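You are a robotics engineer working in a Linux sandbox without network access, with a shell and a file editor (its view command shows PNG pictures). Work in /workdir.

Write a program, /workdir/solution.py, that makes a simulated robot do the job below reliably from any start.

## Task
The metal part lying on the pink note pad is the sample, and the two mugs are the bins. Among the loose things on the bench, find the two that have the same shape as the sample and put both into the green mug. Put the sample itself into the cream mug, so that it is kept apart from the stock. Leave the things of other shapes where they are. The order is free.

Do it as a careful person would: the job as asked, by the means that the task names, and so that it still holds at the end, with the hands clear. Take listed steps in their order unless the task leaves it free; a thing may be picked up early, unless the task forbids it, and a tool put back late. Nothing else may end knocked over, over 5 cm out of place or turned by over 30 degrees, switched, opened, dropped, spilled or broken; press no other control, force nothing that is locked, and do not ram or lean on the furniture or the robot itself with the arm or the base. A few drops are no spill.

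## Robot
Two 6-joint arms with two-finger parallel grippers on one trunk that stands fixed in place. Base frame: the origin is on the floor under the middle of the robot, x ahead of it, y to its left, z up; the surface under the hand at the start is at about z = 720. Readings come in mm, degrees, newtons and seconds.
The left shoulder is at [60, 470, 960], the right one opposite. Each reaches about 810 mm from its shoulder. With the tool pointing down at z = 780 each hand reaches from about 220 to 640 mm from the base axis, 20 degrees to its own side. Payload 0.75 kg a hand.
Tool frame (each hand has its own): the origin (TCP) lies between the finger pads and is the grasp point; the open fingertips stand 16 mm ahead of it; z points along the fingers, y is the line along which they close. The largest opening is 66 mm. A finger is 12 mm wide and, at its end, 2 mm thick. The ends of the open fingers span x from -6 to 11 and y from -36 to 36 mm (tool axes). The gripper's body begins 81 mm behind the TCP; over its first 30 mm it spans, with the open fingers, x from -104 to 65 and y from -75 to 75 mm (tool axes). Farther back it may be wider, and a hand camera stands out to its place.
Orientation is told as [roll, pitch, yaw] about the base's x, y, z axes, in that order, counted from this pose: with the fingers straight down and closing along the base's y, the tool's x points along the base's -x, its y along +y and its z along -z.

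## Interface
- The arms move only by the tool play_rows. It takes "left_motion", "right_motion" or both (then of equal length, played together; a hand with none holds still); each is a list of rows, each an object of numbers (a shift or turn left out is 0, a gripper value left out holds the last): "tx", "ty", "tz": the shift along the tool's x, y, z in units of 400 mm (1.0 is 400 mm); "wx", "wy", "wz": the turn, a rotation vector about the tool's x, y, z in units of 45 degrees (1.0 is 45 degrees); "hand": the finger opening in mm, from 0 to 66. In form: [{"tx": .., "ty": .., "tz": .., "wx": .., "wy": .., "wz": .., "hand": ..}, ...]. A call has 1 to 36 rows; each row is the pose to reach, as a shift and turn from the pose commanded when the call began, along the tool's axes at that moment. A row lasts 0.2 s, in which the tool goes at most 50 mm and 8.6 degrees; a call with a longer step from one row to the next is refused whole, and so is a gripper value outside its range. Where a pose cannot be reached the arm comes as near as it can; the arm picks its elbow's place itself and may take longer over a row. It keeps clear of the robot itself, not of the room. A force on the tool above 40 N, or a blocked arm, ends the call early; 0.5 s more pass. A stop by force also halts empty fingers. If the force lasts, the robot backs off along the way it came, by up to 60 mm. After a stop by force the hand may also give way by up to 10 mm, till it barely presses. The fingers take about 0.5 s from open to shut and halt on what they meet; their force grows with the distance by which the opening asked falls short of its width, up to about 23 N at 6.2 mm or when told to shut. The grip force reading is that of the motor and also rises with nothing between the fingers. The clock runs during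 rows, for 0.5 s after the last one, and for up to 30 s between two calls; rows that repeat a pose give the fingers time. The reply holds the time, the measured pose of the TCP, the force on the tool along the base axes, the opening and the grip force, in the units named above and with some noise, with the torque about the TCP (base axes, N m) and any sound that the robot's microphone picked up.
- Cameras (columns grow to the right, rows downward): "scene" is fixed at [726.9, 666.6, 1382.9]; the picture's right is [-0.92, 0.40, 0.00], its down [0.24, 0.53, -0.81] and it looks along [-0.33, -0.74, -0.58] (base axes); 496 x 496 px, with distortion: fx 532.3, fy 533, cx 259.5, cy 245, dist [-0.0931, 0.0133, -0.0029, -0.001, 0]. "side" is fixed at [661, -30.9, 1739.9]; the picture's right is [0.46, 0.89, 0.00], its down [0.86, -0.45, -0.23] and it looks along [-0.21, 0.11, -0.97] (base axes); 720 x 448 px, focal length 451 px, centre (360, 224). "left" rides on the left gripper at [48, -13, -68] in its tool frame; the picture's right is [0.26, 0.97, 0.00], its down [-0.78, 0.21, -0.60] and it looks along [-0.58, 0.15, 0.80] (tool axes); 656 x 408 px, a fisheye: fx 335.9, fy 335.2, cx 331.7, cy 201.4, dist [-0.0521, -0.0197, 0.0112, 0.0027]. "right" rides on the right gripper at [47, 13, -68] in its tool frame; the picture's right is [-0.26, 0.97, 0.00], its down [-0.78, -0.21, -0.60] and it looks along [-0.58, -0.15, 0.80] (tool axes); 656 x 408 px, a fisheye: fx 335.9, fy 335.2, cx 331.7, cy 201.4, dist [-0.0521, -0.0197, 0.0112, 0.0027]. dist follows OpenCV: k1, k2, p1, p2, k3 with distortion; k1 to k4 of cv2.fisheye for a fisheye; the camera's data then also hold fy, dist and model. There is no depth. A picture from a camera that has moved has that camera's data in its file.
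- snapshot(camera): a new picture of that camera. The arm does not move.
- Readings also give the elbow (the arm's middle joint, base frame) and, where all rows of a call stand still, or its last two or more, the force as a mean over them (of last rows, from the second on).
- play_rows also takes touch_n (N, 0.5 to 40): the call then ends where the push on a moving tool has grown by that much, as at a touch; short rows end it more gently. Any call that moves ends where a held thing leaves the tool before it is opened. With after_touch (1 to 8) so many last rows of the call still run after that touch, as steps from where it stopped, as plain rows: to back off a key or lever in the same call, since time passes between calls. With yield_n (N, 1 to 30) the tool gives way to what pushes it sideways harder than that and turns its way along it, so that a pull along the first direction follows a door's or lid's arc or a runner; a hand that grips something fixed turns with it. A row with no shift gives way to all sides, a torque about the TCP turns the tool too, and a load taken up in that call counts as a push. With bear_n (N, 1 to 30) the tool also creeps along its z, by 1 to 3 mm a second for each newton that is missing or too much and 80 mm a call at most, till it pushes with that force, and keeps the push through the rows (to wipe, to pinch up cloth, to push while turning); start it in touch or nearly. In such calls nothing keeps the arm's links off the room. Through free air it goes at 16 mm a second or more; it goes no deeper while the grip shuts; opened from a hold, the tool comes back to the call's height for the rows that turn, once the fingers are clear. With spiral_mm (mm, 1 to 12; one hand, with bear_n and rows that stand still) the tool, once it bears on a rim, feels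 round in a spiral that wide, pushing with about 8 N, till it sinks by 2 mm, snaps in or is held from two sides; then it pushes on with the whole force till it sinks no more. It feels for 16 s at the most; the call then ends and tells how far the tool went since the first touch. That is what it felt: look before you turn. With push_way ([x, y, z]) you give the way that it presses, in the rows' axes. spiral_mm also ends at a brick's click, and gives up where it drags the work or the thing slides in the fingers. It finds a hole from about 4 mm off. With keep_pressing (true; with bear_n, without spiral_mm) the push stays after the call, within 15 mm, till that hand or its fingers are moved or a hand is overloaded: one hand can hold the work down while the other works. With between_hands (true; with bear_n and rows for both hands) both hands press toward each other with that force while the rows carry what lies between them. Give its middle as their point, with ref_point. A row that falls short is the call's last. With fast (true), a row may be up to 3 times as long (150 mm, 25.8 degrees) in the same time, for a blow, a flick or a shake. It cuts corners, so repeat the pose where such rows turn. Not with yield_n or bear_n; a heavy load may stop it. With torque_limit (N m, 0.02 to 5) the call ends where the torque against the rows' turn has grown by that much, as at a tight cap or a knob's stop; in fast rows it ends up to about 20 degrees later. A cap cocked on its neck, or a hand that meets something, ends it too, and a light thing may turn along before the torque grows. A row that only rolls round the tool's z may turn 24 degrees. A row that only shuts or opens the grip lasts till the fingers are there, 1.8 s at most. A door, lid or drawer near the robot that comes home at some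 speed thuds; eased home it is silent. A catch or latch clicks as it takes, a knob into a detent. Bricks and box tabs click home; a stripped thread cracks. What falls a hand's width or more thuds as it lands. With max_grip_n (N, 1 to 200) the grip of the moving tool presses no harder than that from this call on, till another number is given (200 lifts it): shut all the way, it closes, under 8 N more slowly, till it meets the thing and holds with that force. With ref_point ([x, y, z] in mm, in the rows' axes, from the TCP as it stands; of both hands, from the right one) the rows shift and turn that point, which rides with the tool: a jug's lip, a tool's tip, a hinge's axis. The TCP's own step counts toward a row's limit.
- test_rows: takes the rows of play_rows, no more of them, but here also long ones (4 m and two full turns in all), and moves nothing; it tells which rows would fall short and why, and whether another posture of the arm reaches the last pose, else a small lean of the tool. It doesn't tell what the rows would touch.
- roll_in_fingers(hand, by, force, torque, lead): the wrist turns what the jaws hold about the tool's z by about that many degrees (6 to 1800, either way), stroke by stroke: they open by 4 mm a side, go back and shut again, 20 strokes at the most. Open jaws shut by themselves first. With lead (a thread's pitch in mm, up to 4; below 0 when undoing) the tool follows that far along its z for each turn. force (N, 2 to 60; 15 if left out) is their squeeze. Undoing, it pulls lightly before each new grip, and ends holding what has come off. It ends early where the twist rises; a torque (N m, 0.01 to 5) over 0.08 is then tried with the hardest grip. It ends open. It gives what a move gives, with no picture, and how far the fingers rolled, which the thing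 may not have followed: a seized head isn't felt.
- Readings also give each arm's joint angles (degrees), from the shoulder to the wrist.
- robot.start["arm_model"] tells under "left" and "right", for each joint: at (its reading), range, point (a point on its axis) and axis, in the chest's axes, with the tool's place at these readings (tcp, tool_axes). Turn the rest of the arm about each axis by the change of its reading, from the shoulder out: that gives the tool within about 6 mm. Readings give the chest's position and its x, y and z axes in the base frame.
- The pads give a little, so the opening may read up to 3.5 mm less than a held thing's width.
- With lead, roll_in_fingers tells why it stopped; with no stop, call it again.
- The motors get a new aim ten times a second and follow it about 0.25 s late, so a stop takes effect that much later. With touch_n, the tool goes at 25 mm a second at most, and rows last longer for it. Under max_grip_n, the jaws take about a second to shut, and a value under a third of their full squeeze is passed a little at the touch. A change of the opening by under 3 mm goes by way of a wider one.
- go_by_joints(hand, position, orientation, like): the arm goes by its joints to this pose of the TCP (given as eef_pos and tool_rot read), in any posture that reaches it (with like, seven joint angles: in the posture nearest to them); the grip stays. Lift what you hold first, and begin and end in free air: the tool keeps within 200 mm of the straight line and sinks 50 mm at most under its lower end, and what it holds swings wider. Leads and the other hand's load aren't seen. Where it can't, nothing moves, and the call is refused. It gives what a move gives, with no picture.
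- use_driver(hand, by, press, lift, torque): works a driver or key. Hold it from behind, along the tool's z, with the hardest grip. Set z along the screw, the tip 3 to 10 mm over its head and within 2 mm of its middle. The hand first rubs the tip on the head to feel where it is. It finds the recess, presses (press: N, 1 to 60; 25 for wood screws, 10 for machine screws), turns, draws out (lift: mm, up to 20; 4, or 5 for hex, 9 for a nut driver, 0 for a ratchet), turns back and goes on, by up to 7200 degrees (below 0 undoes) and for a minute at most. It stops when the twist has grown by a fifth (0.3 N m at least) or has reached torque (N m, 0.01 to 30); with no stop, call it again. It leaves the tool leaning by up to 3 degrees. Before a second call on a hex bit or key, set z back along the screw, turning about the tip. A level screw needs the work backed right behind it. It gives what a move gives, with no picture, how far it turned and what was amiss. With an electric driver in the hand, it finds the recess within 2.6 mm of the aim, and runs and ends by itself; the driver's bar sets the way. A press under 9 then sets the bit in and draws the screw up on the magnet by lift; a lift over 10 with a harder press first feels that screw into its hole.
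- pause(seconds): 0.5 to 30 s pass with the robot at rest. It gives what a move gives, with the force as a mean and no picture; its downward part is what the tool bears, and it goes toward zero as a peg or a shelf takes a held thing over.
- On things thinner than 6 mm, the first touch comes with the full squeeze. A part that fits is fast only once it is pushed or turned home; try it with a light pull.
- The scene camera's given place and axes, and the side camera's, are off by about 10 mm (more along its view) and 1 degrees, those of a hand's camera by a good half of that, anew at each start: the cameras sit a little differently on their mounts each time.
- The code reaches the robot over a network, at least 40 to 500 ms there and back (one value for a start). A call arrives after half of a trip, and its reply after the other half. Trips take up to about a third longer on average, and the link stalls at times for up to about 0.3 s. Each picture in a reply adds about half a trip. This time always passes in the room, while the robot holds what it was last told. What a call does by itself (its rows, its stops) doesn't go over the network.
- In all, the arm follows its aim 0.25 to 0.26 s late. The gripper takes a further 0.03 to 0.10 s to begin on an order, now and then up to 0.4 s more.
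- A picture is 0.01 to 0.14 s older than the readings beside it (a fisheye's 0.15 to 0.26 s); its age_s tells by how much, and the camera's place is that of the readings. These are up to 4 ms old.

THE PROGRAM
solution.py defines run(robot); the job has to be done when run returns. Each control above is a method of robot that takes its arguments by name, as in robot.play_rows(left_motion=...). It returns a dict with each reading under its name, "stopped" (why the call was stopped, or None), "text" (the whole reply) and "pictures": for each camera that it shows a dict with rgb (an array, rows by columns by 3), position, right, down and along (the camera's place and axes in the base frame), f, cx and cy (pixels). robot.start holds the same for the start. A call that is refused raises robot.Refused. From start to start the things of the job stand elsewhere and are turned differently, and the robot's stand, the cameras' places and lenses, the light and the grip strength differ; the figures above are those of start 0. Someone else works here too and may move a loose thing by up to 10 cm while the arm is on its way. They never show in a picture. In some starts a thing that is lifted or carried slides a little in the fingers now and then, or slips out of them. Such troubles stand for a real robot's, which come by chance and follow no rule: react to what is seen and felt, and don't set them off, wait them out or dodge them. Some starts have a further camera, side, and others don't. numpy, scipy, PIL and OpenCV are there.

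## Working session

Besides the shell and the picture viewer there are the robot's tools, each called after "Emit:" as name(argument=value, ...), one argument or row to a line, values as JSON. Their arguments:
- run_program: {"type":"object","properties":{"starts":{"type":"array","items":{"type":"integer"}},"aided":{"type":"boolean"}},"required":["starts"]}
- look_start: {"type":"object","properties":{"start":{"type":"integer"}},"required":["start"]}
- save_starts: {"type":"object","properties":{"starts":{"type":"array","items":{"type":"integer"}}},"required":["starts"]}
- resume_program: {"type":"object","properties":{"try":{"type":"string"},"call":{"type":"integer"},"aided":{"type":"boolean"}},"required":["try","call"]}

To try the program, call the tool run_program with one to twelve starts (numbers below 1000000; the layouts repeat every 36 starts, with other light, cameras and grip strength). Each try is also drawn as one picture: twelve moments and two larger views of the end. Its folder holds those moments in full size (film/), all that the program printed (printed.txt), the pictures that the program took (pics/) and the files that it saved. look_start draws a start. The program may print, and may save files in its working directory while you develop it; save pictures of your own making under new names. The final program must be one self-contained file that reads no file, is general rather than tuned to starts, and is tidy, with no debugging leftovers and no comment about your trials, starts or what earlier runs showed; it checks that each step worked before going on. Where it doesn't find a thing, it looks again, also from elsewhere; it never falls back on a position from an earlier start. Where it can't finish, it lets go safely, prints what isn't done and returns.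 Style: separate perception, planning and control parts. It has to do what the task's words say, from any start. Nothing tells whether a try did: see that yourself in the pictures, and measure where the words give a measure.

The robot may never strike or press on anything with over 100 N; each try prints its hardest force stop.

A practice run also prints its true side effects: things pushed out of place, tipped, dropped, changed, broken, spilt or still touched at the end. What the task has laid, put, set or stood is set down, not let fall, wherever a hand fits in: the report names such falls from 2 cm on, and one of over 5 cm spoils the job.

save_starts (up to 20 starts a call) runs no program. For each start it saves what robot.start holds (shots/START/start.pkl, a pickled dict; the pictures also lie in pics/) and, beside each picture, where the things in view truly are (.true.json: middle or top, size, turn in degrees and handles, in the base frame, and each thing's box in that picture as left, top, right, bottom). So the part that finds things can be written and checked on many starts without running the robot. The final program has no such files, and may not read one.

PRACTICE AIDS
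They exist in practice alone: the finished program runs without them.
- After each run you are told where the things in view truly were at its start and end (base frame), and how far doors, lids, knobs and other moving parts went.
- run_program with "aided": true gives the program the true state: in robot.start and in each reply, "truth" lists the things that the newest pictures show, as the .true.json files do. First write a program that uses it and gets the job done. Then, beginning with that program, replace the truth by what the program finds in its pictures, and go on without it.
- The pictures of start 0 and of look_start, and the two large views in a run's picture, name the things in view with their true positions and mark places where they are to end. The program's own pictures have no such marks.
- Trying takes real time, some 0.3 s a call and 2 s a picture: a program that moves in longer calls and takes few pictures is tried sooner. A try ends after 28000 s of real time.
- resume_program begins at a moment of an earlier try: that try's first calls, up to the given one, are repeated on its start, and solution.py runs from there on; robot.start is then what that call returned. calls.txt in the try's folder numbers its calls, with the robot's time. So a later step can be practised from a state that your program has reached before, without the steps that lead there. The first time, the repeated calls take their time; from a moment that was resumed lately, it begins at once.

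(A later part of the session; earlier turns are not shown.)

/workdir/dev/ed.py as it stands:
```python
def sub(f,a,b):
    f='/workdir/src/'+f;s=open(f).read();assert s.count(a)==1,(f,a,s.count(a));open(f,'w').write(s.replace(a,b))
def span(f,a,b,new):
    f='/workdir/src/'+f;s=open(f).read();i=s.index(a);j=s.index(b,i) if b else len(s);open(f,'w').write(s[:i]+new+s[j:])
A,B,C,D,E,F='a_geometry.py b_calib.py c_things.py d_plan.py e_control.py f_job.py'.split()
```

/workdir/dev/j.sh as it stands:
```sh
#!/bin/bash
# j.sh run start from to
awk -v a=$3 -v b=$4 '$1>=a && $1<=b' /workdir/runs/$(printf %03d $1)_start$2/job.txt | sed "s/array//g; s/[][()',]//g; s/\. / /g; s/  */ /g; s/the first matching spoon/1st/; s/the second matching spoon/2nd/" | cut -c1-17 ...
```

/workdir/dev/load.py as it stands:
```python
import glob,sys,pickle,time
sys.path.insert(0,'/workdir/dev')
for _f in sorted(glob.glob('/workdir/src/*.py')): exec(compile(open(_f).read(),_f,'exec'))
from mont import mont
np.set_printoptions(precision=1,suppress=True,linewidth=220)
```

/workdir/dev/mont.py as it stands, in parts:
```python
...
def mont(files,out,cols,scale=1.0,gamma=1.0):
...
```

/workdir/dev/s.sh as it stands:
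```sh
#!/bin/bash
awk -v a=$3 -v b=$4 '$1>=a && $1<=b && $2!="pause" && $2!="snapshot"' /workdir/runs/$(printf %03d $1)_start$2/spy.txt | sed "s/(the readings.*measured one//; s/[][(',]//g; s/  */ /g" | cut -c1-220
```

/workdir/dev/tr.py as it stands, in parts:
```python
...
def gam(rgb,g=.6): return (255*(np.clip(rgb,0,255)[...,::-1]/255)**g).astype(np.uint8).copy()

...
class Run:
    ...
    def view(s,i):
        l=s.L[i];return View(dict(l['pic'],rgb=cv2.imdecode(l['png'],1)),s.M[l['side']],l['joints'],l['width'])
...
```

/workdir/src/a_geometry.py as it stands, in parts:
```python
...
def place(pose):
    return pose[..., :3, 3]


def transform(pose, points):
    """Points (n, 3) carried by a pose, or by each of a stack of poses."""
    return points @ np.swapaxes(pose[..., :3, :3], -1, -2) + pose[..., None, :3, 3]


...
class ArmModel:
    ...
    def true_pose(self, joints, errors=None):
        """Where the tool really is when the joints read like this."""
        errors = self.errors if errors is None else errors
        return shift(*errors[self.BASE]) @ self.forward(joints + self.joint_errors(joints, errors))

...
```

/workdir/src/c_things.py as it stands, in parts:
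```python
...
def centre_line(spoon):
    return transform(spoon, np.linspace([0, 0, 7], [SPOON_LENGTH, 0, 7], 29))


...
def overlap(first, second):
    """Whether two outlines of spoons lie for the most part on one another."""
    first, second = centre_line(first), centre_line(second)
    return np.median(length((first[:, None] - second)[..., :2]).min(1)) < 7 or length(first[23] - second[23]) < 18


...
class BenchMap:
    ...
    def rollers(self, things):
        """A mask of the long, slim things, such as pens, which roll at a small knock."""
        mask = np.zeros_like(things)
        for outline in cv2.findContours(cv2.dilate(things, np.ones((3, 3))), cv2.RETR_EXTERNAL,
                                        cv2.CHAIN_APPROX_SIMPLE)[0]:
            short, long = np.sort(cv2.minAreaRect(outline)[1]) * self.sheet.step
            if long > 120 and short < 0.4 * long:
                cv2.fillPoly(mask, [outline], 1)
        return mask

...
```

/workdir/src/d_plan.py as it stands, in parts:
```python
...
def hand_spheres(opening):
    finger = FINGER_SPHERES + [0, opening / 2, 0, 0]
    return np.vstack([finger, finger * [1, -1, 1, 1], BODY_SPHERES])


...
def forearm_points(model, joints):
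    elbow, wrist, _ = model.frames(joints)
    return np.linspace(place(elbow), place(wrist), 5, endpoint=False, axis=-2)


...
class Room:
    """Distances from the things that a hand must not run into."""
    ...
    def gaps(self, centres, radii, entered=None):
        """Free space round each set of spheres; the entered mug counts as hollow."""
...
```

```bash
cd /workdir/dev && ./j.sh 25 139 60 100; ./s.sh 25 139 66 100 | cut -c1-75,118-150; ./j.sh 25 133 60 100; ./s.sh 25 133 66 100 | cut -c1-75,118-150; python - <<'E'
from tr import *
for r in ['25_139','25_133','24_131','15_11','14_24','25_141']:
    R=Run(r);print(r,[(l['n'],t['centre'][:2],t['yaw']) for l in R.L[18:31] for t in l['truth'] if 'sticky' in t['name'] and l['tag']!='line_up'])
E
```

```text
 66 find_spoons 18-19 366 39 727 y-10 p10.67 450 -114 735 y-89 p20.45
 70 spoon_below 20-20 449 -113 736 y-90 p2 53 2 32 1 4.
 74 land 1.1 0.4 -0.7 727.9 -9.2 -9.2 2.3
 76 PRINT Setback: the right arm stopped: stopped in row 6 right hand: the held thing left the tool; the commanded pose is now the measured one.
 78 release -1.3 -2.3 -0.5
 80 plan the sample 5.5 r d47 z0.0 t5 r-0 F
 86 find_spoons 21-22 366 40 725 y-11 p10.52 448 -127 729 y-91 p-60.49
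 86 plan the sample 4.9 r d47 z0.0 t10 r-0 F
 92 spoon_below 23-23 448 -129 729 y-91 p-5 54 37 0 0 4.
 96 land 3.9 2.7 7.2 728.9 -10.1 -10.3 2.2
100 bring_over 3.1 bend 1 tip -5 -9 6 pitch 60
67 play_rows right 88.6 407.5 -203.3 856.7 9.3 5.9 -5.6 33.9 t 333 300 727 2 0) t 445 -120 736 -90 1) m 597 
68 go_by_joints right 90.5 447.1 -98.2 795.7 -15.8 -17.9 2.1 33.9 t 333 30027 -12 0) t 445 -120 736 -90 1) m
71 play_rows right 92.7 447.6 -97.8 795.7 -17.1 -17.5 1.4 22.0 t 333 300 72-12 0) t 445 -120 736 -90 1) m 59
72 play_rows right 94.2 446.5 -99.9 757.4 -0.7 -0.6 4.3 22.0 t 333 300 727 2 0) t 445 -120 736 -90 1) m 597 
73 play_rows right 96.2 448.6 -98.7 747.3 -16.0 -15.9 9.3 22.4 t 333 300 72-12 0) t 446 -119 736 -90 1) m 59
74 play_rows right 97.0 449.0 -98.4 747.2 -9.2 -9.2 2.3 22.0 t 333 300 727 2 0) t 446 -119 736 -90 1) m 597 
75 play_rows right 98.5 449.2 -97.9 747.3 2.5 3.9 0.4 6.6 t 333 300 727 175) t 446 -119 736 -90 5) m 597 -20
76 play_rows right 100.7 stopped in row 6 right hand): the held thing left asured one 448.2 -99.1 800.9 3.5 
77 play_rows right 101.7 450.9 -96.6 819.4 0.0 -0.4 -8.7 0.0 t 333 300 727 2 0) t 443 -131 732 -91 13) m 597
78 play_rows right 104.3 451.2 -96.6 819.9 -1.3 -2.3 -0.5 22.0 t 333 300 72-12 0) t 443 -131 732 -91 13) m 5
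79 play_rows right 105.6 452.7 -94.2 879.1 0.5 -0.5 -8.6 22.0 t 333 300 72712 0) t 443 -131 732 -91 13) m 59
80 play_rows right 107.0 452.7 -94.3 879.4 4.7 4.7 0.9 66.1 t 333 300 727 1 0) t 443 -131 732 -91 13) m 597 
81 go_by_joints right 108.8 506.3 -186.6 852.2 23.4 9.8 -3.3 66.1 t 333 30027 -12 0) t 443 -131 732 -91 13) 
84 go_by_joints right 112.4 376.5 -64.6 857.1 1.6 2.6 3.2 66.1 t 333 300 72-12 0) t 443 -131 732 -91 13) m 5
87 play_rows right 116.1 376.7 -65.0 856.7 -0.2 -0.8 3.8 33.9 t 333 300 72712 0) t 443 -131 732 -91 13) m 59
88 go_by_joints right 117.7 400.8 -89.4 824.5 -9.8 -16.0 3.8 33.9 t 333 30027 -12 0) t 443 -131 732 -91 13) 
89 go_by_joints right 119.2 422.2 -102.2 801.8 -7.8 -9.8 4.0 33.9 t 333 30027 -12 0) t 443 -131 732 -91 13) 
90 go_by_joints right 120.7 446.5 -109.4 789.3 -16.0 -14.8 4.1 33.9 t 333 3 727 -12 0) t 443 -131 732 -91 13
93 play_rows right 122.9 447.4 -108.6 789.1 -16.0 -16.9 3.0 22.0 t 333 300 7 -12 0) t 443 -131 732 -91 13) m
94 play_rows right 124.5 447.1 -115.8 751.4 2.7 3.0 4.6 22.0 t 333 300 727 2 0) t 443 -131 732 -91 13) m 597
95 play_rows right 126.4 450.4 -112.8 748.6 -5.7 -4.8 15.7 22.8 t 333 300 7 -12 0) t 446 -131 732 -93 6) m 5
96 play_rows right 127.2 450.5 -112.5 748.7 -10.1 -10.3 2.2 22.4 t 333 300 7 -12 0) t 446 -131 732 -93 6) m 
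97 play_rows right 128.8 450.7 -112.4 749.0 -9.4 -9.0 1.7 6.6 t 333 300 72712 0) t 447 -131 732 -92 6) m 597
98 play_rows right 130.6 449.9 -113.1 802.2 1.0 0.4 -8.7 6.6 t 333 300 727 2 0) t 446 -132 785 -92 6) m 597 
99 go_by_joints right 132.2 497.5 -22.5 925.7 10.7 9.2 -3.5 6.6 t 333 300 7 -12 0) t 496 -26 900 -93 49) m 5
100 go_by_joints right 133.6 587.6 -10.2 940.1 2.6 1.5 4.3 6.6 t 333 300 72-12 0) t 588 -7 913 -121 75) m 59
 65 find_spoons 18-19 303 -20 733 y-158 p-00.56 302 -11 727 y14 p2 OVER0.37 392 -165 735 y-89 p20.34
 69 spoon_below 20-20 392 -164 735 y-90 p2 59 14 8 -0 -1.
 73 land 1.2 1 2.4 730.0 -3.2 -2.7 2.0
 75 PRINT Setback: the right arm stopped: stopped in row 6 right hand: the held thing left the tool; the commanded pose is now the measured one.
 77 release 5.6 6.8 -6.9
 79 plan the sample 4.0 r d40 z0.0 t10 r-0 
 87 find_spoons 21-22 294 -19 734 y-159 p-6 OVER0.53 394 -181 728 y-97 p00.37
 87 plan the sample 4.0 r d40 z0.0 t10 r-0 
 93 spoon_below 23-23 391 -175 728 y-95 p-0 51 2 36 -1 -5.
 97 land 3.2 3.8 9 729.5 4.4 4.2 4.5
66 play_rows right 108.2 393.7 -254.0 857.6 12.1 4.1 -4.2 34.0 t 328 258 72-157 0) t 395 -170 736 -90 1) m 5
67 go_by_joints right 110.2 392.7 -129.4 789.1 -11.1 -14.5 2.0 34.0 t 328 2 727 -157 0) t 395 -170 736 -90 1
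70 play_rows right 113.3 393.2 -129.1 789.8 -3.8 -4.8 2.9 22.0 t 328 258 72-157 0) t 395 -170 736 -90 1) m 5
71 play_rows right 115.1 392.6 -137.6 752.2 2.3 3.4 3.8 22.0 t 328 258 727 57 0) t 395 -170 736 -90 1) m 551
72 play_rows right 117.3 394.9 -137.0 745.2 -12.1 -13.4 12.5 22.1 t 328 25827 -157 0) t 397 -169 736 -90 1) 
73 play_rows right 118.3 395.1 -136.8 745.3 -3.2 -2.7 2.0 22.1 t 328 258 72-157 0) t 397 -168 736 -90 1) m 5
74 play_rows right 120.1 394.8 -136.5 745.8 -1.7 -2.1 1.5 6.4 t 328 258 727157 0) t 396 -169 736 -90 4) m 55
75 play_rows right 122.5 stopped in row 6 right hand): the held thing left asured one 394.3 -136.4 800.4 3.5
76 play_rows right 123.8 396.6 -134.0 817.0 -0.4 -0.9 -8.0 0.0 t 328 258 72-157 0) t 394 -182 732 -94 6) m 5
77 play_rows right 125.8 396.9 -133.5 818.7 5.6 6.8 -6.9 22.0 t 328 258 727157 0) t 394 -182 732 -94 6) m 55
78 play_rows right 127.4 398.6 -122.4 877.7 0.1 -1.3 -7.9 22.0 t 328 258 72-157 0) t 394 -182 732 -94 6) m 5
79 play_rows right 129.1 398.6 -122.1 878.5 3.3 2.6 -6.1 66.0 t 328 258 727157 0) t 394 -182 732 -94 6) m 55
80 go_by_joints right 131.1 332.2 -108.4 851.6 2.2 3.6 3.9 66.0 t 328 258 7 -157 0) t 394 -182 732 -94 6) m 
83 go_by_joints right 134.7 349.7 -109.0 846.0 -8.1 -15.7 2.7 66.0 t 328 25727 -157 0) t 394 -182 732 -94 6)
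84 go_by_joints right 136.4 369.0 -102.0 850.2 -10.3 -16.5 0.8 66.0 t 328 2 727 -157 0) t 394 -182 732 -94 6
85 go_by_joints right 138.1 393.1 -92.7 863.6 -13.2 -16.6 0.0 66.0 t 328 25727 -157 0) t 394 -182 732 -94 6)
88 play_rows right 143.2 394.0 -91.9 863.2 0.1 0.5 2.8 34.0 t 328 258 727 67 0) t 394 -182 732 -94 6) m 551 
89 go_by_joints right 145.0 398.6 -108.3 835.6 13.9 16.8 -2.9 34.0 t 328 25727 -157 0) t 394 -182 732 -94 6)
90 go_by_joints right 146.8 402.0 -126.2 810.1 11.6 13.6 -5.5 34.0 t 328 25727 -157 0) t 394 -182 732 -94 6)
91 go_by_joints right 148.6 401.4 -145.1 784.8 12.1 14.1 -5.0 34.0 t 328 25727 -157 0) t 394 -182 732 -94 6)
94 play_rows right 151.7 401.6 -145.6 785.1 7.2 7.4 -5.5 22.0 t 328 258 727157 0) t 394 -182 732 -94 6) m 55
95 play_rows right 153.5 396.8 -144.3 746.7 1.1 0.1 4.8 22.0 t 328 258 727 57 0) t 394 -182 732 -94 6) m 551
96 play_rows right 155.7 399.8 -141.4 745.7 -4.6 -5.1 20.8 22.3 t 328 258 7 -157 0) t 395 -182 732 -94 6) m 
97 play_rows right 156.7 400.1 -141.0 746.0 4.4 4.2 4.5 22.3 t 328 258 727 57 0) t 395 -182 732 -94 6) m 551
98 play_rows right 158.5 400.1 -140.0 745.9 1.7 2.7 1.6 7.1 t 328 258 727 67 0) t 396 -182 732 -96 6) m 551 
99 play_rows right 160.6 400.7 -140.0 800.2 -0.4 -0.2 -8.0 7.1 t 328 258 72-157 0) t 397 -182 786 -96 5) m 5
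100 go_by_joints right 162.8 448.6 -27.2 927.2 0.5 1.3 -6.3 7.0 t 328 258 7 -157 0) t 446 -45 885 -94 52) m 
25_139 [(63, [445.0, -120.0], -90.0), (66, [445.0, -120.0], -90.0), (70, [445.0, -120.0], -90.0), (83, [452.0, -119.0], -91.0), (86, [452.0, -119.0], -91.0), (92, [452.0, -119.0], -91.0), (111, [464.0, -115.0], -92.0), (126, [464.0, -115.0], -92.0), (135, [464.0, -115.0], -92.0)]
25_133 [(62, [395.0, -170.0], -90.0), (65, [395.0, -170.0], -90.0), (69, [395.0, -170.0], -90.0), (82, [402.0, -169.0], -91.0), (87, [402.0, -169.0], -91.0), (93, [402.0, -169.0], -91.0), (112, [411.0, -165.0], -92.0), (122, [411.0, -165.0], -92.0), (126, [411.0, -165.0], -92.0), (130, [411.0, -165.0], -92.0)]
24_131 [(62, [395.0, -120.0], -90.0), (65, [395.0, -120.0], -90.0), (69, [395.0, -120.0], -90.0), (83, [401.0, -117.0], -92.0), (86, [401.0, -117.0], -92.0), (90, [401.0, -117.0], -92.0), (110, [410.0, -115.0], -93.0), (119, [410.0, -115.0], -93.0), (127, [410.0, -115.0], -93.0), (130, [410.0, -115.0], -93.0)]
15_11 [(62, [445.0, -220.0], -90.0), (65, [445.0, -220.0], -90.0), (68, [445.0, -220.0], -90.0), (86, [445.0, -220.0], -90.0), (89, [445.0, -220.0], -90.0), (94, [445.0, -220.0], -90.0), (106, [453.0, -218.0], -91.0), (109, [453.0, -218.0], -91.0), (116, [453.0, -218.0], -91.0)]
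14_24 [(62, [445.0, -220.0], -90.0), (65, [445.0, -220.0], -90.0), (69, [445.0, -220.0], -90.0), (81, [453.0, -218.0], -91.0), (84, [453.0, -218.0], -91.0), (89, [453.0, -218.0], -91.0), (107, [461.0, -216.0], -93.0), (116, [461.0, -216.0], -93.0), (119, [461.0, -216.0], -93.0), (122, [461.0, -216.0], -93.0), (127, [461.0, -216.0], -93.0)]
25_141 [(62, [395.0, -220.0], -90.0), (65, [395.0, -220.0], -90.0), (69, [395.0, -220.0], -90.0), (89, [401.0, -219.0], -92.0), (100, [401.0, -219.0], -92.0), (104, [401.0, -219.0], -92.0), (108, [401.0, -219.0], -92.0), (117, [401.0, -219.0], -92.0)]
```

```bash
cd /workdir/dev && python - <<'E'
from ed import *
sub(C,"[..., :2]).min(1)) < 7 or","[..., :2]).min(1)) < 14 or")
sub(C,'"""A mask of the long, slim things, such as pens, which roll at a small knock."""','"""A mask of what is long and slim: pens, which roll at a small knock, and the gap past the bench\'s edge."""')
E
grep -n "min(1)) < 14" ../src/c_things.py
```

```text
245:    return np.median(length((first[:, None] - second)[..., :2]).min(1)) < 14 or length(first[23] - second[23]) < 18
```

Emit:
run_program(
  starts=[137,19,27,17,134,20,112,126,144,145],
  aided=true,
)

```text
start 137: the program ran to its end; ended at 308 s after 218 calls; force stops 0; side effects: none; picture: runs/026_start137/film.png
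truly, at the start (base frame, mm): teaspoon middle [288.0, 141.0, 727.0], turned -163.0 degrees; mug middle [560.0, 120.0, 767.0], turned -26.0 degrees; teaspoon middle [339.0, -106.0, 727.0], turned -108.0 degrees; teaspoon middle [495.0, -270.0, 736.0], turned -90.0 degrees; mug middle [700.0, -164.0, 767.0], turned 116.0 degrees; pencil middle [360.0, 50.0, 724.0], turned -5.0 degrees; room key middle [415.0, -30.0, 721.0], turned -90.0 degrees; usb stick middle [345.0, -220.0, 724.0], turned -90.0 degrees; marker pen middle [400.0, 240.0, 729.0], turned -10.0 degrees; sticky notes middle [495.0, -270.0, 725.0], turned -90.0 degrees
truly, at the end (base frame, mm): teaspoon middle [562.0, 130.0, 789.0], turned -165.0 degrees; mug middle [560.0, 120.0, 767.0], turned -26.0 degrees; teaspoon middle [568.0, 126.0, 792.0], turned 178.0 degrees; teaspoon middle [727.0, -169.0, 791.0], turned -166.0 degrees; mug middle [700.0, -164.0, 767.0], turned 116.0 degrees; marker pen middle [400.0, 240.0, 729.0], turned -10.0 degrees; usb stick middle [345.0, -220.0, 724.0], turned -90.0 degrees; sticky notes middle [499.0, -270.0, 725.0], turned -92.0 degrees
truly, parts that move: left bench drawer slides from 0 (shut) to 360 (open) mm: 0 at the start, 0 to 0 on the way, 0 at the end; right bench drawer slides from 0 (shut) to 360 (open) mm: 0 at the start, 0 to 0 on the way, 0 at the end; right lamp switch turns from -7 (shut) to 7 (open) degrees: 7 at the start, 7 to 7 on the way, 7 at the end; left lamp switch turns from -7 (shut) to 7 (open) degrees: -7 at the start, -7 to -7 on the way, -7 at the end; fan speed dial turns from 0 (shut) to 240 (open) degrees: 0 at the start, 0 to 0 on the way, 0 at the end

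start 19: the program ran to its end; ended at 520 s after 389 calls; force stops 0; side effects: none; picture: runs/026_start19/film.png
truly, at the start (base frame, mm): teaspoon middle [226.0, 240.0, 727.0], turned 10.0 degrees; mug middle [475.0, 244.0, 767.0], turned -125.0 degrees; teaspoon middle [367.0, -8.0, 727.0], turned 81.0 degrees; teaspoon middle [395.0, -170.0, 736.0], turned -90.0 degrees; mug middle [535.0, -25.0, 767.0], turned 66.0 degrees; sticky notes middle [395.0, -170.0, 725.0], turned -90.0 degrees; usb stick middle [245.0, -120.0, 724.0], turned -90.0 degrees; room key middle [315.0, 70.0, 721.0], turned -90.0 degrees; marker pen middle [300.0, 340.0, 729.0], turned -10.0 degrees; pencil middle [260.0, 150.0, 724.0], turned -5.0 degrees; front left coiled white cable wide plug middle [606.0, 239.0, 735.0], turned 36.0 degrees; front left coiled white cable small plug middle [630.0, 261.0, 734.0], turned 56.0 degrees; coiled ivory cable small plug middle [618.0, 154.0, 732.0], turned -163.0 degrees; front left coiled white cable middle [626.0, 238.0, 727.0]
truly, at the end (base frame, mm): teaspoon middle [502.0, 270.0, 789.0], turned -179.0 degrees; mug middle [475.0, 244.0, 767.0], turned -125.0 degrees; teaspoon middle [494.0, 240.0, 791.0], turned 126.0 degrees; teaspoon middle [542.0, -42.0, 786.0], turned 149.0 degrees; mug middle [535.0, -25.0, 767.0], turned 66.0 degrees; marker pen middle [300.0, 340.0, 729.0], turned -10.0 degrees; right white pillow middle [630.0, -606.0, 794.0]
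truly, parts that move: left lamp switch turns from -7 (shut) to 7 (open) degrees: -7 at the start, -7 to -7 on the way, -7 at the end; right lamp switch turns from -7 (shut) to 7 (open) degrees: 7 at the start, 7 to 7 on the way, 7 at the end
129 neither arm can take the sample to its mug.

start 27: the program ran to its end; ended at 335 s after 238 calls; force stops 0; side effects: none; picture: runs/026_start27/film.png
truly, at the start (base frame, mm): teaspoon middle [315.0, 268.0, 727.0], turned 4.0 degrees; mug middle [502.0, 139.0, 767.0], turned -83.0 degrees; teaspoon middle [238.0, 47.0, 727.0], turned -55.0 degrees; teaspoon middle [395.0, -120.0, 736.0], turned -90.0 degrees; mug middle [551.0, -62.0, 767.0], turned 148.0 degrees; usb stick middle [245.0, -70.0, 724.0], turned -90.0 degrees; sticky notes middle [395.0, -120.0, 725.0], turned -90.0 degrees; pencil middle [260.0, 200.0, 724.0], turned -5.0 degrees; room key middle [315.0, 120.0, 721.0], turned -90.0 degrees; marker pen middle [300.0, 390.0, 729.0], turned -10.0 degrees; front left coiled white cable wide plug middle [606.0, 289.0, 735.0], turned 36.0 degrees; coiled ivory cable small plug middle [618.0, 204.0, 732.0], turned -163.0 degrees; front left coiled white cable middle [626.0, 288.0, 727.0]; front left coiled white cable small plug middle [630.0, 311.0, 734.0], turned 56.0 degrees
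truly, at the end (base frame, mm): teaspoon middle [506.0, 138.0, 790.0], turned 127.0 degrees; mug middle [502.0, 139.0, 767.0], turned -83.0 degrees; teaspoon middle [523.0, 154.0, 792.0], turned 167.0 degrees; teaspoon middle [576.0, -51.0, 792.0], turned -123.0 degrees; mug middle [551.0, -62.0, 767.0], turned 148.0 degrees; marker pen middle [300.0, 390.0, 729.0], turned -10.0 degrees; right white pillow middle [630.0, -556.0, 794.0]
truly, parts that move: right lamp switch turns from -7 (shut) to 7 (open) degrees: 7 at the start, 7 to 7 on the way, 7 at the end

start 17: the program ran to its end; ended at 338 s after 222 calls; force stops 0; side effects: none; picture: runs/026_start17/film.png
truly, at the start (base frame, mm): teaspoon middle [323.0, 164.0, 727.0], turned 164.0 degrees; mug middle [489.0, 137.0, 767.0], turned -86.0 degrees; teaspoon middle [316.0, -97.0, 727.0], turned -75.0 degrees; teaspoon middle [395.0, -220.0, 736.0], turned -90.0 degrees; mug middle [592.0, -85.0, 767.0], turned 158.0 degrees; pencil middle [260.0, 100.0, 724.0], turned -5.0 degrees; room key middle [315.0, 20.0, 721.0], turned -90.0 degrees; usb stick middle [245.0, -170.0, 724.0], turned -90.0 degrees; marker pen middle [300.0, 290.0, 729.0], turned -10.0 degrees; sticky notes middle [395.0, -220.0, 725.0], turned -90.0 degrees
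truly, at the end (base frame, mm): teaspoon middle [509.0, 156.0, 791.0], turned -177.0 degrees; mug middle [489.0, 137.0, 767.0], turned -86.0 degrees; teaspoon middle [505.0, 151.0, 789.0], turned 174.0 degrees; teaspoon middle [628.0, -81.0, 791.0], turned -171.0 degrees; mug middle [592.0, -85.0, 767.0], turned 158.0 degrees; marker pen middle [300.0, 290.0, 729.0], turned -10.0 degrees; sticky notes middle [396.0, -219.0, 725.0], turned -90.0 degrees
truly, parts that move: right lamp switch turns from -7 (shut) to 7 (open) degrees: 7 at the start, 7 to 7 on the way, 7 at the end; left lamp switch turns from -7 (shut) to 7 (open) degrees: -7 at the start, -7 to -7 on the way, -7 at the end; fan speed dial turns from 0 (shut) to 240 (open) degrees: 0 at the start, 0 to 0 on the way, 0 at the end

start 134: the program ran to its end; ended at 344 s after 226 calls; force stops 0; side effects: none; picture: runs/026_start134/film.png
truly, at the start (base frame, mm): teaspoon middle [315.0, 226.0, 727.0], turned -32.0 degrees; mug middle [544.0, 211.0, 767.0], turned -107.0 degrees; teaspoon middle [280.0, 42.0, 727.0], turned -165.0 degrees; teaspoon middle [445.0, -170.0, 736.0], turned -90.0 degrees; mug middle [584.0, -33.0, 767.0], turned 74.0 degrees; usb stick middle [295.0, -120.0, 724.0], turned -90.0 degrees; pencil middle [310.0, 150.0, 724.0], turned -5.0 degrees; marker pen middle [350.0, 340.0, 729.0], turned -10.0 degrees; sticky notes middle [445.0, -170.0, 725.0], turned -90.0 degrees; room key middle [365.0, 70.0, 721.0], turned -90.0 degrees
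truly, at the end (base frame, mm): teaspoon middle [561.0, 212.0, 790.0], turned 131.0 degrees; mug middle [544.0, 211.0, 767.0], turned -106.0 degrees; teaspoon middle [558.0, 234.0, 785.0], turned 175.0 degrees; teaspoon middle [587.0, -30.0, 790.0], turned -111.0 degrees; mug middle [584.0, -33.0, 767.0], turned 74.0 degrees; marker pen middle [350.0, 340.0, 729.0], turned -10.0 degrees
truly, parts that move: left bench drawer slides from 0 (shut) to 360 (open) mm: 0 at the start, 0 to 0 on the way, 0 at the end; right bench drawer slides from 0 (shut) to 360 (open) mm: 0 at the start, 0 to 0 on the way, 0 at the end
164 the second matching spoon is no longer under the hand.

start 20: the program ran to its end; ended at 311 s after 203 calls; force stops 0; side effects: none; picture: runs/026_start20/film.png
truly, at the start (base frame, mm): teaspoon middle [367.0, 190.0, 727.0], turned 157.0 degrees; mug middle [548.0, 81.0, 767.0], turned -127.0 degrees; teaspoon middle [268.0, -29.0, 727.0], turned 71.0 degrees; teaspoon middle [445.0, -220.0, 736.0], turned -90.0 degrees; mug middle [607.0, -137.0, 767.0], turned -122.0 degrees; marker pen middle [350.0, 290.0, 729.0], turned -10.0 degrees; pencil middle [310.0, 100.0, 724.0], turned -5.0 degrees; usb stick middle [295.0, -170.0, 724.0], turned -90.0 degrees; room key middle [365.0, 20.0, 721.0], turned -90.0 degrees; sticky notes middle [445.0, -220.0, 725.0], turned -90.0 degrees; front left coiled white cable wide plug middle [656.0, 189.0, 735.0], turned 36.0 degrees; coiled ivory cable small plug middle [668.0, 104.0, 732.0], turned -163.0 degrees; front left coiled white cable small plug middle [680.0, 211.0, 734.0], turned 56.0 degrees; front left coiled white cable middle [676.0, 188.0, 727.0];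 coiled ivory cable middle [687.0, 126.0, 727.0]; coiled ivory cable wide plug middle [708.0, 121.0, 735.0], turned -150.0 degrees
truly, at the end (base frame, mm): teaspoon middle [572.0, 102.0, 786.0], turned 162.0 degrees; mug middle [548.0, 81.0, 767.0], turned -127.0 degrees; teaspoon middle [567.0, 76.0, 790.0], turned 126.0 degrees; teaspoon middle [628.0, -103.0, 792.0], turned -126.0 degrees; mug middle [607.0, -137.0, 767.0], turned -122.0 degrees; marker pen middle [350.0, 290.0, 729.0], turned -10.0 degrees
truly, parts that move: left bench drawer slides from 0 (shut) to 360 (open) mm: 0 at the start, 0 to 0 on the way, 0 at the end; right bench drawer slides from 0 (shut) to 360 (open) mm: 0 at the start, 0 to 0 on the way, 0 at the end; right lamp switch turns from -7 (shut) to 7 (open) degrees: 7 at the start, 7 to 7 on the way, 7 at the end

start 112: the program ran to its end; ended at 332 s after 223 calls; force stops 0; side effects: none; picture: runs/026_start112/film.png
truly, at the start (base frame, mm): teaspoon middle [319.0, 225.0, 727.0], turned 72.0 degrees; mug middle [600.0, 110.0, 767.0], turned -67.0 degrees; teaspoon middle [470.0, -75.0, 727.0], turned 6.0 degrees; teaspoon middle [545.0, -220.0, 736.0], turned -90.0 degrees; mug middle [651.0, -96.0, 767.0], turned 167.0 degrees; pencil middle [410.0, 100.0, 724.0], turned -5.0 degrees; marker pen middle [450.0, 290.0, 729.0], turned -10.0 degrees; room key middle [465.0, 20.0, 721.0], turned -90.0 degrees; usb stick middle [395.0, -170.0, 724.0], turned -90.0 degrees; sticky notes middle [545.0, -220.0, 725.0], turned -90.0 degrees
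truly, at the end (base frame, mm): teaspoon middle [607.0, 113.0, 790.0], turned 128.0 degrees; mug middle [600.0, 110.0, 767.0], turned -67.0 degrees; teaspoon middle [602.0, 104.0, 792.0], turned 107.0 degrees; teaspoon middle [680.0, -83.0, 790.0], turned -134.0 degrees; mug middle [651.0, -96.0, 767.0], turned 167.0 degrees; marker pen middle [450.0, 290.0, 729.0], turned -10.0 degrees
truly, parts that move: left bench drawer slides from 0 (shut) to 360 (open) mm: 0 at the start, 0 to 0 on the way, 0 at the end; right bench drawer slides from 0 (shut) to 360 (open) mm: 0 at the start, 0 to 0 on the way, 0 at the end

start 126: the program ran to its end; ended at 397 s after 282 calls; force stops 0; side effects: none; picture: runs/026_start126/film.png
truly, at the start (base frame, mm): teaspoon middle [235.0, 186.0, 727.0], turned 47.0 degrees; mug middle [453.0, 224.0, 767.0], turned -71.0 degrees; teaspoon middle [232.0, -46.0, 727.0], turned -52.0 degrees; teaspoon middle [395.0, -220.0, 736.0], turned -90.0 degrees; mug middle [502.0, -80.0, 767.0], turned 71.0 degrees; marker pen middle [300.0, 290.0, 729.0], turned -10.0 degrees; pencil middle [260.0, 100.0, 724.0], turned -5.0 degrees; room key middle [315.0, 20.0, 721.0], turned -90.0 degrees; front left coiled white cable wide plug middle [606.0, 189.0, 735.0], turned 36.0 degrees; usb stick middle [245.0, -170.0, 724.0], turned -90.0 degrees; sticky notes middle [395.0, -220.0, 725.0], turned -90.0 degrees; front left coiled white cable small plug middle [630.0, 211.0, 734.0], turned 56.0 degrees; coiled ivory cable small plug middle [618.0, 104.0, 732.0], turned -163.0 degrees; front left coiled white cable middle [626.0, 188.0, 727.0]; coiled ivory cable middle [637.0, 126.0, 727.0]; back left coiled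 white cable small plug middle [666.0, 208.0, 737.0], turned 152.0 degrees
truly, at the end (base frame, mm): teaspoon middle [456.0, 222.0, 790.0], turned 104.0 degrees; mug middle [453.0, 224.0, 767.0], turned -71.0 degrees; teaspoon middle [463.0, 245.0, 788.0], turned 168.0 degrees; teaspoon middle [504.0, -77.0, 791.0], turned -112.0 degrees; mug middle [502.0, -80.0, 767.0], turned 71.0 degrees; marker pen middle [300.0, 290.0, 729.0], turned -10.0 degrees; sticky notes middle [400.0, -219.0, 725.0], turned -91.0 degrees
truly, parts that move: right lamp switch turns from -7 (shut) to 7 (open) degrees: 7 at the start, 7 to 7 on the way, 7 at the end; left lamp switch turns from -7 (shut) to 7 (open) degrees: -7 at the start, -7 to -7 on the way, -7 at the end

start 144: the program ran to its end; ended at 302 s after 208 calls; force stops 0; side effects: none; picture: runs/026_start144/film.png
truly, at the start (base frame, mm): teaspoon middle [462.0, 207.0, 727.0], turned 1.0 degrees; mug middle [612.0, 229.0, 767.0], turned -75.0 degrees; teaspoon middle [316.0, -15.0, 727.0], turned -150.0 degrees; teaspoon middle [495.0, -170.0, 736.0], turned -90.0 degrees; mug middle [652.0, -118.0, 767.0], turned 48.0 degrees; usb stick middle [345.0, -120.0, 724.0], turned -90.0 degrees; pencil middle [360.0, 150.0, 724.0], turned -5.0 degrees; sticky notes middle [495.0, -170.0, 725.0], turned -90.0 degrees; room key middle [415.0, 70.0, 721.0], turned -90.0 degrees; marker pen middle [400.0, 340.0, 729.0], turned -10.0 degrees
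truly, at the end (base frame, mm): teaspoon middle [612.0, 227.0, 789.0], turned 137.0 degrees; mug middle [612.0, 229.0, 767.0], turned -75.0 degrees; teaspoon middle [629.0, 245.0, 791.0], turned -170.0 degrees; teaspoon middle [653.0, -113.0, 791.0], turned -136.0 degrees; mug middle [652.0, -118.0, 767.0], turned 48.0 degrees; marker pen middle [400.0, 340.0, 729.0], turned -10.0 degrees
truly, parts that move: left bench drawer slides from 0 (shut) to 360 (open) mm: 0 at the start, 0 to 0 on the way, 0 at the end; right bench drawer slides from 0 (shut) to 360 (open) mm: 0 at the start, 0 to 0 on the way, 0 at the end

start 145: the program ran to its end; ended at 405 s after 232 calls; force stops 0; side effects: none; picture: runs/026_start145/film.png
truly, at the start (base frame, mm): teaspoon middle [319.0, 224.0, 727.0], turned -179.0 degrees; mug middle [547.0, 196.0, 767.0], turned -169.0 degrees; teaspoon middle [281.0, -8.0, 727.0], turned 9.0 degrees; teaspoon middle [495.0, -170.0, 736.0], turned -90.0 degrees; mug middle [632.0, -131.0, 767.0], turned 11.0 degrees; usb stick middle [345.0, -120.0, 724.0], turned -90.0 degrees; pencil middle [360.0, 150.0, 724.0], turned -5.0 degrees; room key middle [415.0, 70.0, 721.0], turned -90.0 degrees; marker pen middle [400.0, 340.0, 729.0], turned -10.0 degrees; sticky notes middle [495.0, -170.0, 725.0], turned -90.0 degrees; right bench drawer middle [444.0, -199.0, 593.0], slid to 0.0 (shut 0.0, open 360.0); front left coiled white cable wide plug middle [706.0, 239.0, 735.0], turned 36.0 degrees; coiled ivory cable small plug middle [718.0, 154.0, 732.0], turned -163.0 degrees; front left coiled white cable middle [726.0, 238.0, 727.0]
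truly, at the end (base frame, mm): teaspoon middle [588.0, 202.0, 792.0], turned -178.0 degrees; mug middle [547.0, 196.0, 767.0], turned -169.0 degrees; teaspoon middle [568.0, 181.0, 789.0], turned 125.0 degrees; teaspoon middle [627.0, -117.0, 791.0], turned -135.0 degrees; mug middle [632.0, -131.0, 767.0], turned 11.0 degrees; marker pen middle [400.0, 340.0, 729.0], turned -10.0 degrees
truly, parts that move: right bench drawer slides from 0 (shut) to 360 (open) mm: 0 at the start, 0 to 0 on the way, 0 at the end; left bench drawer slides from 0 (shut) to 360 (open) mm: 0 at the start, 0 to 0 on the way, 0 at the end
```

```bash
cd /workdir/dev && ./j.sh 26 19 55 260 | cut -c1-150; python - <<'E'
from tr import *
R=Run('26_19');last=None
for i,l in enumerate(R.L):
    s={(t['name'][:3],*[int(x) for x in t['centre']],t.get('yaw')) for t in l['truth'] or [] if t['name'] in('mug','teaspoon')}
    if last is None: last=set()
    if s-last: print(i,l['n'],l['tag'],s-last)
    last|=s
E
```

```text
 59 bundle 36 109 52 62 91 79 90 47 61 18 96 46 95 134 62 44 89 43
 59 find_mugs 0-17 green 487 259 815 234 cream 530 -40 815 63
 59 find_spoons 0-17 370 -7 727 y80 p10.47 231 239 728 y12 p-00.40 397 -170 735 y-89 p10.31
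 59 plan the sample 2.3 r d47 z0.0 t10 r-0 
 65 find_spoons 18-19 371 -9 730 y79 p20.51 397 -166 732 y-90 p00.34
 69 spoon_below 20-20 398 -166 732 y-90 p1 58 8 30 0 2.
 73 land 2 -0.7 4.9 730.2 1.4 3.3 4.1
 78 bring_over 3.9 bend 1 tip -4 -10 12 pitch 66
 82 mug_has_moved 21-21 cream False -1 1 0 0.6
 85 measure_hold 21-22 d47 z5.5 t9 r3 d42 z3.1 t12 r-14 0.47 75 49 13 23 47 -8 -24 7
 86 bring_over 2.0 bend 1 tip -4 -5 6 pitch 70
 89 measure_hold 23-23 d42 z3.1 t12 r-14 d39 z3.4 t12 r-8 0.49 77 47 27 13 76 15 0 11
 89 mug_has_moved 23-23 cream False -1 1 0 0.54
 91 release -11.5 -6.9 6.3
107 find_mugs 24-26 cream 530 -41 815 66
107 standing_spoons 24-26 541 -25 791 y-136 p-54 OVER66 65 61 -2 -3.
107 find_spoons 24-26 370 -5 727 y81 p00.59 655 78 736 y37 p-8 OVER0.44
113 find_spoons 27-28 
120 find_spoons 29-30 589 -57 734 y110 p-70.23
120 plan the sample NONE
129 find_spoons 31-32 381 -19 736 y77 p10.41 588 -51 731 y113 p-30.22
129 plan the sample NONE
129 PRINT Setback: neither arm can take the sample to its mug.
129 plan the sample NONE
135 find_spoons 33-34 
141 find_spoons 35-36 380 -9 736 y78 p20.44
202 find_mugs 37-54 green 487 259 815 237 cream 530 -42 817 72
202 find_spoons 37-54 229 239 726 y12 p10.50 370 -8 727 y81 p-00.48
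213 find_mugs 55-57 cream 531 -41 816 66
213 standing_spoons 55-57 541 -26 790 y-133 p-55 OVER63 67 74 -9 1.
213 find_spoons 55-57 371 -6 728 y81 p-00.44 658 82 727 y38 p-1 OVER0.28
221 find_spoons 58-59 
228 find_spoons 60-61 
228 plan 1st 6.5 r d47 z0.0 t5 r-0 via 360 -20 0
234 find_spoons 62-63 370 -6 726 y80 p20.56
238 spoon_below 64-64 370 -7 727 y81 p1 55 16 -20 0 7.
242 land 0.7 0.7 0.5 720.5 7.8 10.7 3.2
251 land 0.3 1 0.3 720.3 3.5 6.9 0.1
252 release 3.5 4.8 -0.1
254 plan 1st 2.4 l d47 z0.0 t10 r-0 
0 4 survey {('tea', 367, -8, 727, 81.0), ('tea', 395, -170, 736, -90.0), ('tea', 226, 240, 727, 10.0), ('mug', 475, 244, 767, -125.0), ('mug', 535, -25, 767, 66.0)}
21 82 line_up {('tea', 532, -36, 917, -111.0)}
22 85 line_up {('tea', 515, -49, 917, -83.0)}
23 89 has_entered {('tea', 529, -36, 870, -147.0)}
24 99 inspect_mug {('tea', 541, -23, 791, -136.0)}
59 221 examine {('tea', 541, -44, 786, 146.0)}
61 228 examine {('tea', 542, -42, 786, 149.0)}
65 259 examine {('tea', 352, -19, 727, 0.0)}
68 280 line_up {('tea', 491, 255, 915, 123.0)}
69 283 line_up {('tea', 508, 244, 910, 134.0)}
70 287 has_entered {('tea', 489, 249, 868, 125.0)}
71 297 inspect_mug {('tea', 495, 241, 791, 127.0)}
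77 339 examine {('tea', 299, 236, 727, -160.0)}
80 362 line_up {('tea', 495, 265, 922, 179.0)}
81 365 line_up {('tea', 476, 256, 929, 164.0)}
82 369 has_entered {('tea', 491, 269, 877, -175.0)}
83 379 inspect_mug {('tea', 502, 270, 789, -179.0), ('tea', 494, 240, 791, 126.0)}
```

```bash
cd /workdir/dev && awk '$1>=208 && $1<=232' ../runs/026_start19/spy.txt | sed "s/[][(',]//g" | cut -c1-230; cat ../runs/026_start19/calls.txt | sed -n 213,228p | cut -c1-260; python - <<'E'
from tr import *
R=Run('26_19')
c=[c for c in R.calls if c[0]=='standing_spoons'][1];mug=c[2][0];mug.spoons=c[3];print(mug.rim,centre_line(c[3][0])[[0,-1]])
room=Room(None,[mug]);sp=hand_spheres(66)
for i in range(55,63):
    l=R.L[i];M=R.M[l['side']];a=R.L[i-1]
    J=np.linspace(a['joints'],l['joints'],25);print(i,l['n'],l['side'],l['joints'],place(M.true_pose(l['joints'])),room.gaps(transform(M.true_pose(J),sp[:,:3]),sp[:,3]).min(),room.gaps(forearm_points(M,J),45).min())
mont([gam(R.view(i).rgb) for i in (57,58,59,60,29,30)],'m1.png',2)
E
```

```text
208 pause seconds 264.8     t 226 240 727 10 0) m 475 244 767 -125 0) t 367 -8 727 81 0) t 541 -23 791 -136 68) m 535 -25 767 66 0)
209 snapshot right None     t 226 240 727 10 0) m 475 244 767 -125 0) t 367 -8 727 81 0) t 541 -23 791 -136 68) m 535 -25 767 66 0)
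210 go_by_joints right 267.2  444.2 -175.7 868.6 -12.4 -8.9 0.0 65.9 t 226 240 727 10 0) m 475 244 767 -125 0) t 367 -8 727 81 0) t 541 -23 791 -136 68) m 535 -25 767 66 0)
211 go_by_joints right 269.4  507.8 -140.7 945.5 -15.7 -4.7 1.3 65.9 t 226 240 727 10 0) m 475 244 767 -125 0) t 367 -8 727 81 0) t 541 -23 791 -136 68) m 535 -25 767 66 0)
212 pause seconds 270.5     t 226 240 727 10 0) m 475 244 767 -125 0) t 367 -8 727 81 0) t 541 -23 791 -136 68) m 535 -25 767 66 0)
213 snapshot right None     t 226 240 727 10 0) m 475 244 767 -125 0) t 367 -8 727 81 0) t 541 -23 791 -136 68) m 535 -25 767 66 0)
214 go_by_joints right 274.9  493.0 -60.9 870.4 -15.0 -11.9 1.7 65.9 t 226 240 727 10 0) m 475 244 767 -125 0) t 367 -8 727 81 0) t 541 -23 791 -136 68) m 535 -25 767 66 0)
215 go_by_joints right 276.5  491.6 48.8 871.4 -14.4 -19.7 2.0 65.9 t 226 240 727 10 0) m 475 244 767 -125 0) t 367 -8 727 81 0) t 541 -23 791 -136 68) m 535 -25 767 66 0)
216 pause seconds 277.6     t 226 240 727 10 0) m 475 244 767 -125 0) t 367 -8 727 81 0) t 541 -23 791 -136 68) m 535 -25 767 66 0)
217 snapshot right None     t 226 240 727 10 0) m 475 244 767 -125 0) t 367 -8 727 81 0) t 541 -23 791 -136 68) m 535 -25 767 66 0)
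218 go_by_joints right 279.6  501.6 1.4 828.4 19.3 18.2 -6.5 65.9 t 226 240 727 10 0) m 475 244 767 -125 0) t 367 -8 727 81 0) t 541 -23 791 -136 68) m 535 -25 767 66 0)
219 go_by_joints right 281.4  583.4 -62.5 865.5 19.5 9.6 -8.7 65.9 t 226 240 727 10 0) m 475 244 767 -125 0) t 367 -8 727 81 0) t 541 -44 786 146 59) m 535 -25 767 66 0)
220 pause seconds 282.4     t 226 240 727 10 0) m 475 244 767 -125 0) t 367 -8 727 81 0) t 541 -44 786 146 59) m 535 -25 767 66 0)
221 snapshot right None     t 226 240 727 10 0) m 475 244 767 -125 0) t 367 -8 727 81 0) t 541 -44 786 146 59) m 535 -25 767 66 0)
222 go_by_joints right 284.5  583.4 -62.7 866.7 -2.7 -1.2 -4.8 65.9 t 226 240 727 10 0) m 475 244 767 -125 0) t 367 -8 727 81 0) t 541 -44 786 146 59) m 535 -25 767 66 0)
223 pause seconds 285.5     t 226 240 727 10 0) m 475 244 767 -125 0) t 367 -8 727 81 0) t 541 -44 786 146 59) m 535 -25 767 66 0)
224 snapshot right None     t 226 240 727 10 0) m 475 244 767 -125 0) t 367 -8 727 81 0) t 541 -44 786 146 59) m 535 -25 767 66 0)
225 go_by_joints right 287.3  534.2 -21.2 846.8 1.4 0.1 -7.2 65.9 t 226 240 727 10 0) m 475 244 767 -125 0) t 367 -8 727 81 0) t 536 -38 790 151 66) m 535 -25 767 66 0)
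226 go_by_joints right 289.0  518.1 26.1 886.3 1.6 0.1 -7.9 65.9 t 226 240 727 10 0) m 475 244 767 -125 0) t 367 -8 727 81 0) t 542 -42 786 149 59) m 535 -25 767 66 0)
227 pause seconds 290.0     t 226 240 727 10 0) m 475 244 767 -125 0) t 367 -8 727 81 0) t 542 -42 786 149 59) m 535 -25 767 66 0)
228 snapshot right None     t 226 240 727 10 0) m 475 244 767 -125 0) t 367 -8 727 81 0) t 542 -42 786 149 59) m 535 -25 767 66 0)
229 go_by_joints right 293.1  336.2 -30.4 875.5 9.9 13.6 -5.1 65.9 t 226 240 727 10 0) m 475 244 767 -125 0) t 367 -8 727 81 0) t 542 -42 786 149 59) m 535 -25 767 66 0)
230 pause seconds 294.2     t 226 240 727 10 0) m 475 244 767 -125 0) t 367 -8 727 81 0) t 542 -42 786 149 59) m 535 -25 767 66 0)
231 snapshot right None     t 226 240 727 10 0) m 475 244 767 -125 0) t 367 -8 727 81 0) t 542 -42 786 149 59) m 535 -25 767 66 0)
232 go_by_joints right 295.8  274.9 -5.4 853.0 -5.1 -19.9 1.4 65.9 t 226 240 727 10 0) m 475 244 767 -125 0) t 367 -8 727 81 0) t 542 -42 786 149 59) m 535 -25 767 66 0)
213 270.6 s snapshot
214 274.9 s go_by_joints
215 276.5 s go_by_joints
216 277.6 s pause
217 277.6 s snapshot
218 279.6 s go_by_joints
219 281.4 s go_by_joints
220 282.4 s pause
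221 282.5 s snapshot
222 284.5 s go_by_joints
223 285.5 s pause
224 285.6 s snapshot
225 287.3 s go_by_joints
226 289.0 s go_by_joints
227 290.0 s pause
228 290.1 s snapshot
[530.5 -41.  816.2] [[568.4   3.7 847.5]
 [513.7 -55.  732.8]]
55 205 right [  47.4   41.1   43.8   -8.5   73.9 -159.6] [497.4 -38.  989.2] 142.61809957731884 271.5652479656167
56 209 right [ 58.5  17.9 106.6 -85.9  33.3 -25.5] [433.1 -83.4 951.6] 125.91514370112574 220.50391740137712
57 213 right [ 21.5  27.1  91.1  67.5  50.6 128. ] [ 518.1 -146.   951.9] 89.12886518317599 220.50391740137712
58 217 right [ 55.1  51.2  53.  -24.6  43.1 121.8] [495.4  46.2 870.8] 25.91694517450521 215.86088111363676
59 221 right [27.4 49.  71.7 83.3 37.7 99.3] [594.6 -71.6 870.5] -5.417128286529551 180.32223601569277
60 224 right [27.4 48.9 71.7 83.5 37.7 99.3] [594.9 -71.5 872. ] 44.67341293504057 204.2084916422025
61 228 right [ 47.9  44.5  65.8  -4.7  24.6 146.2] [524.3  21.9 889.4] 8.802837875935047 193.96972967154016
62 231 right [ 56.1  26.8  90.3   6.8  45.3 152.4] [337.2 -31.5 876.9] 46.83342744282276 220.8077466876906
```

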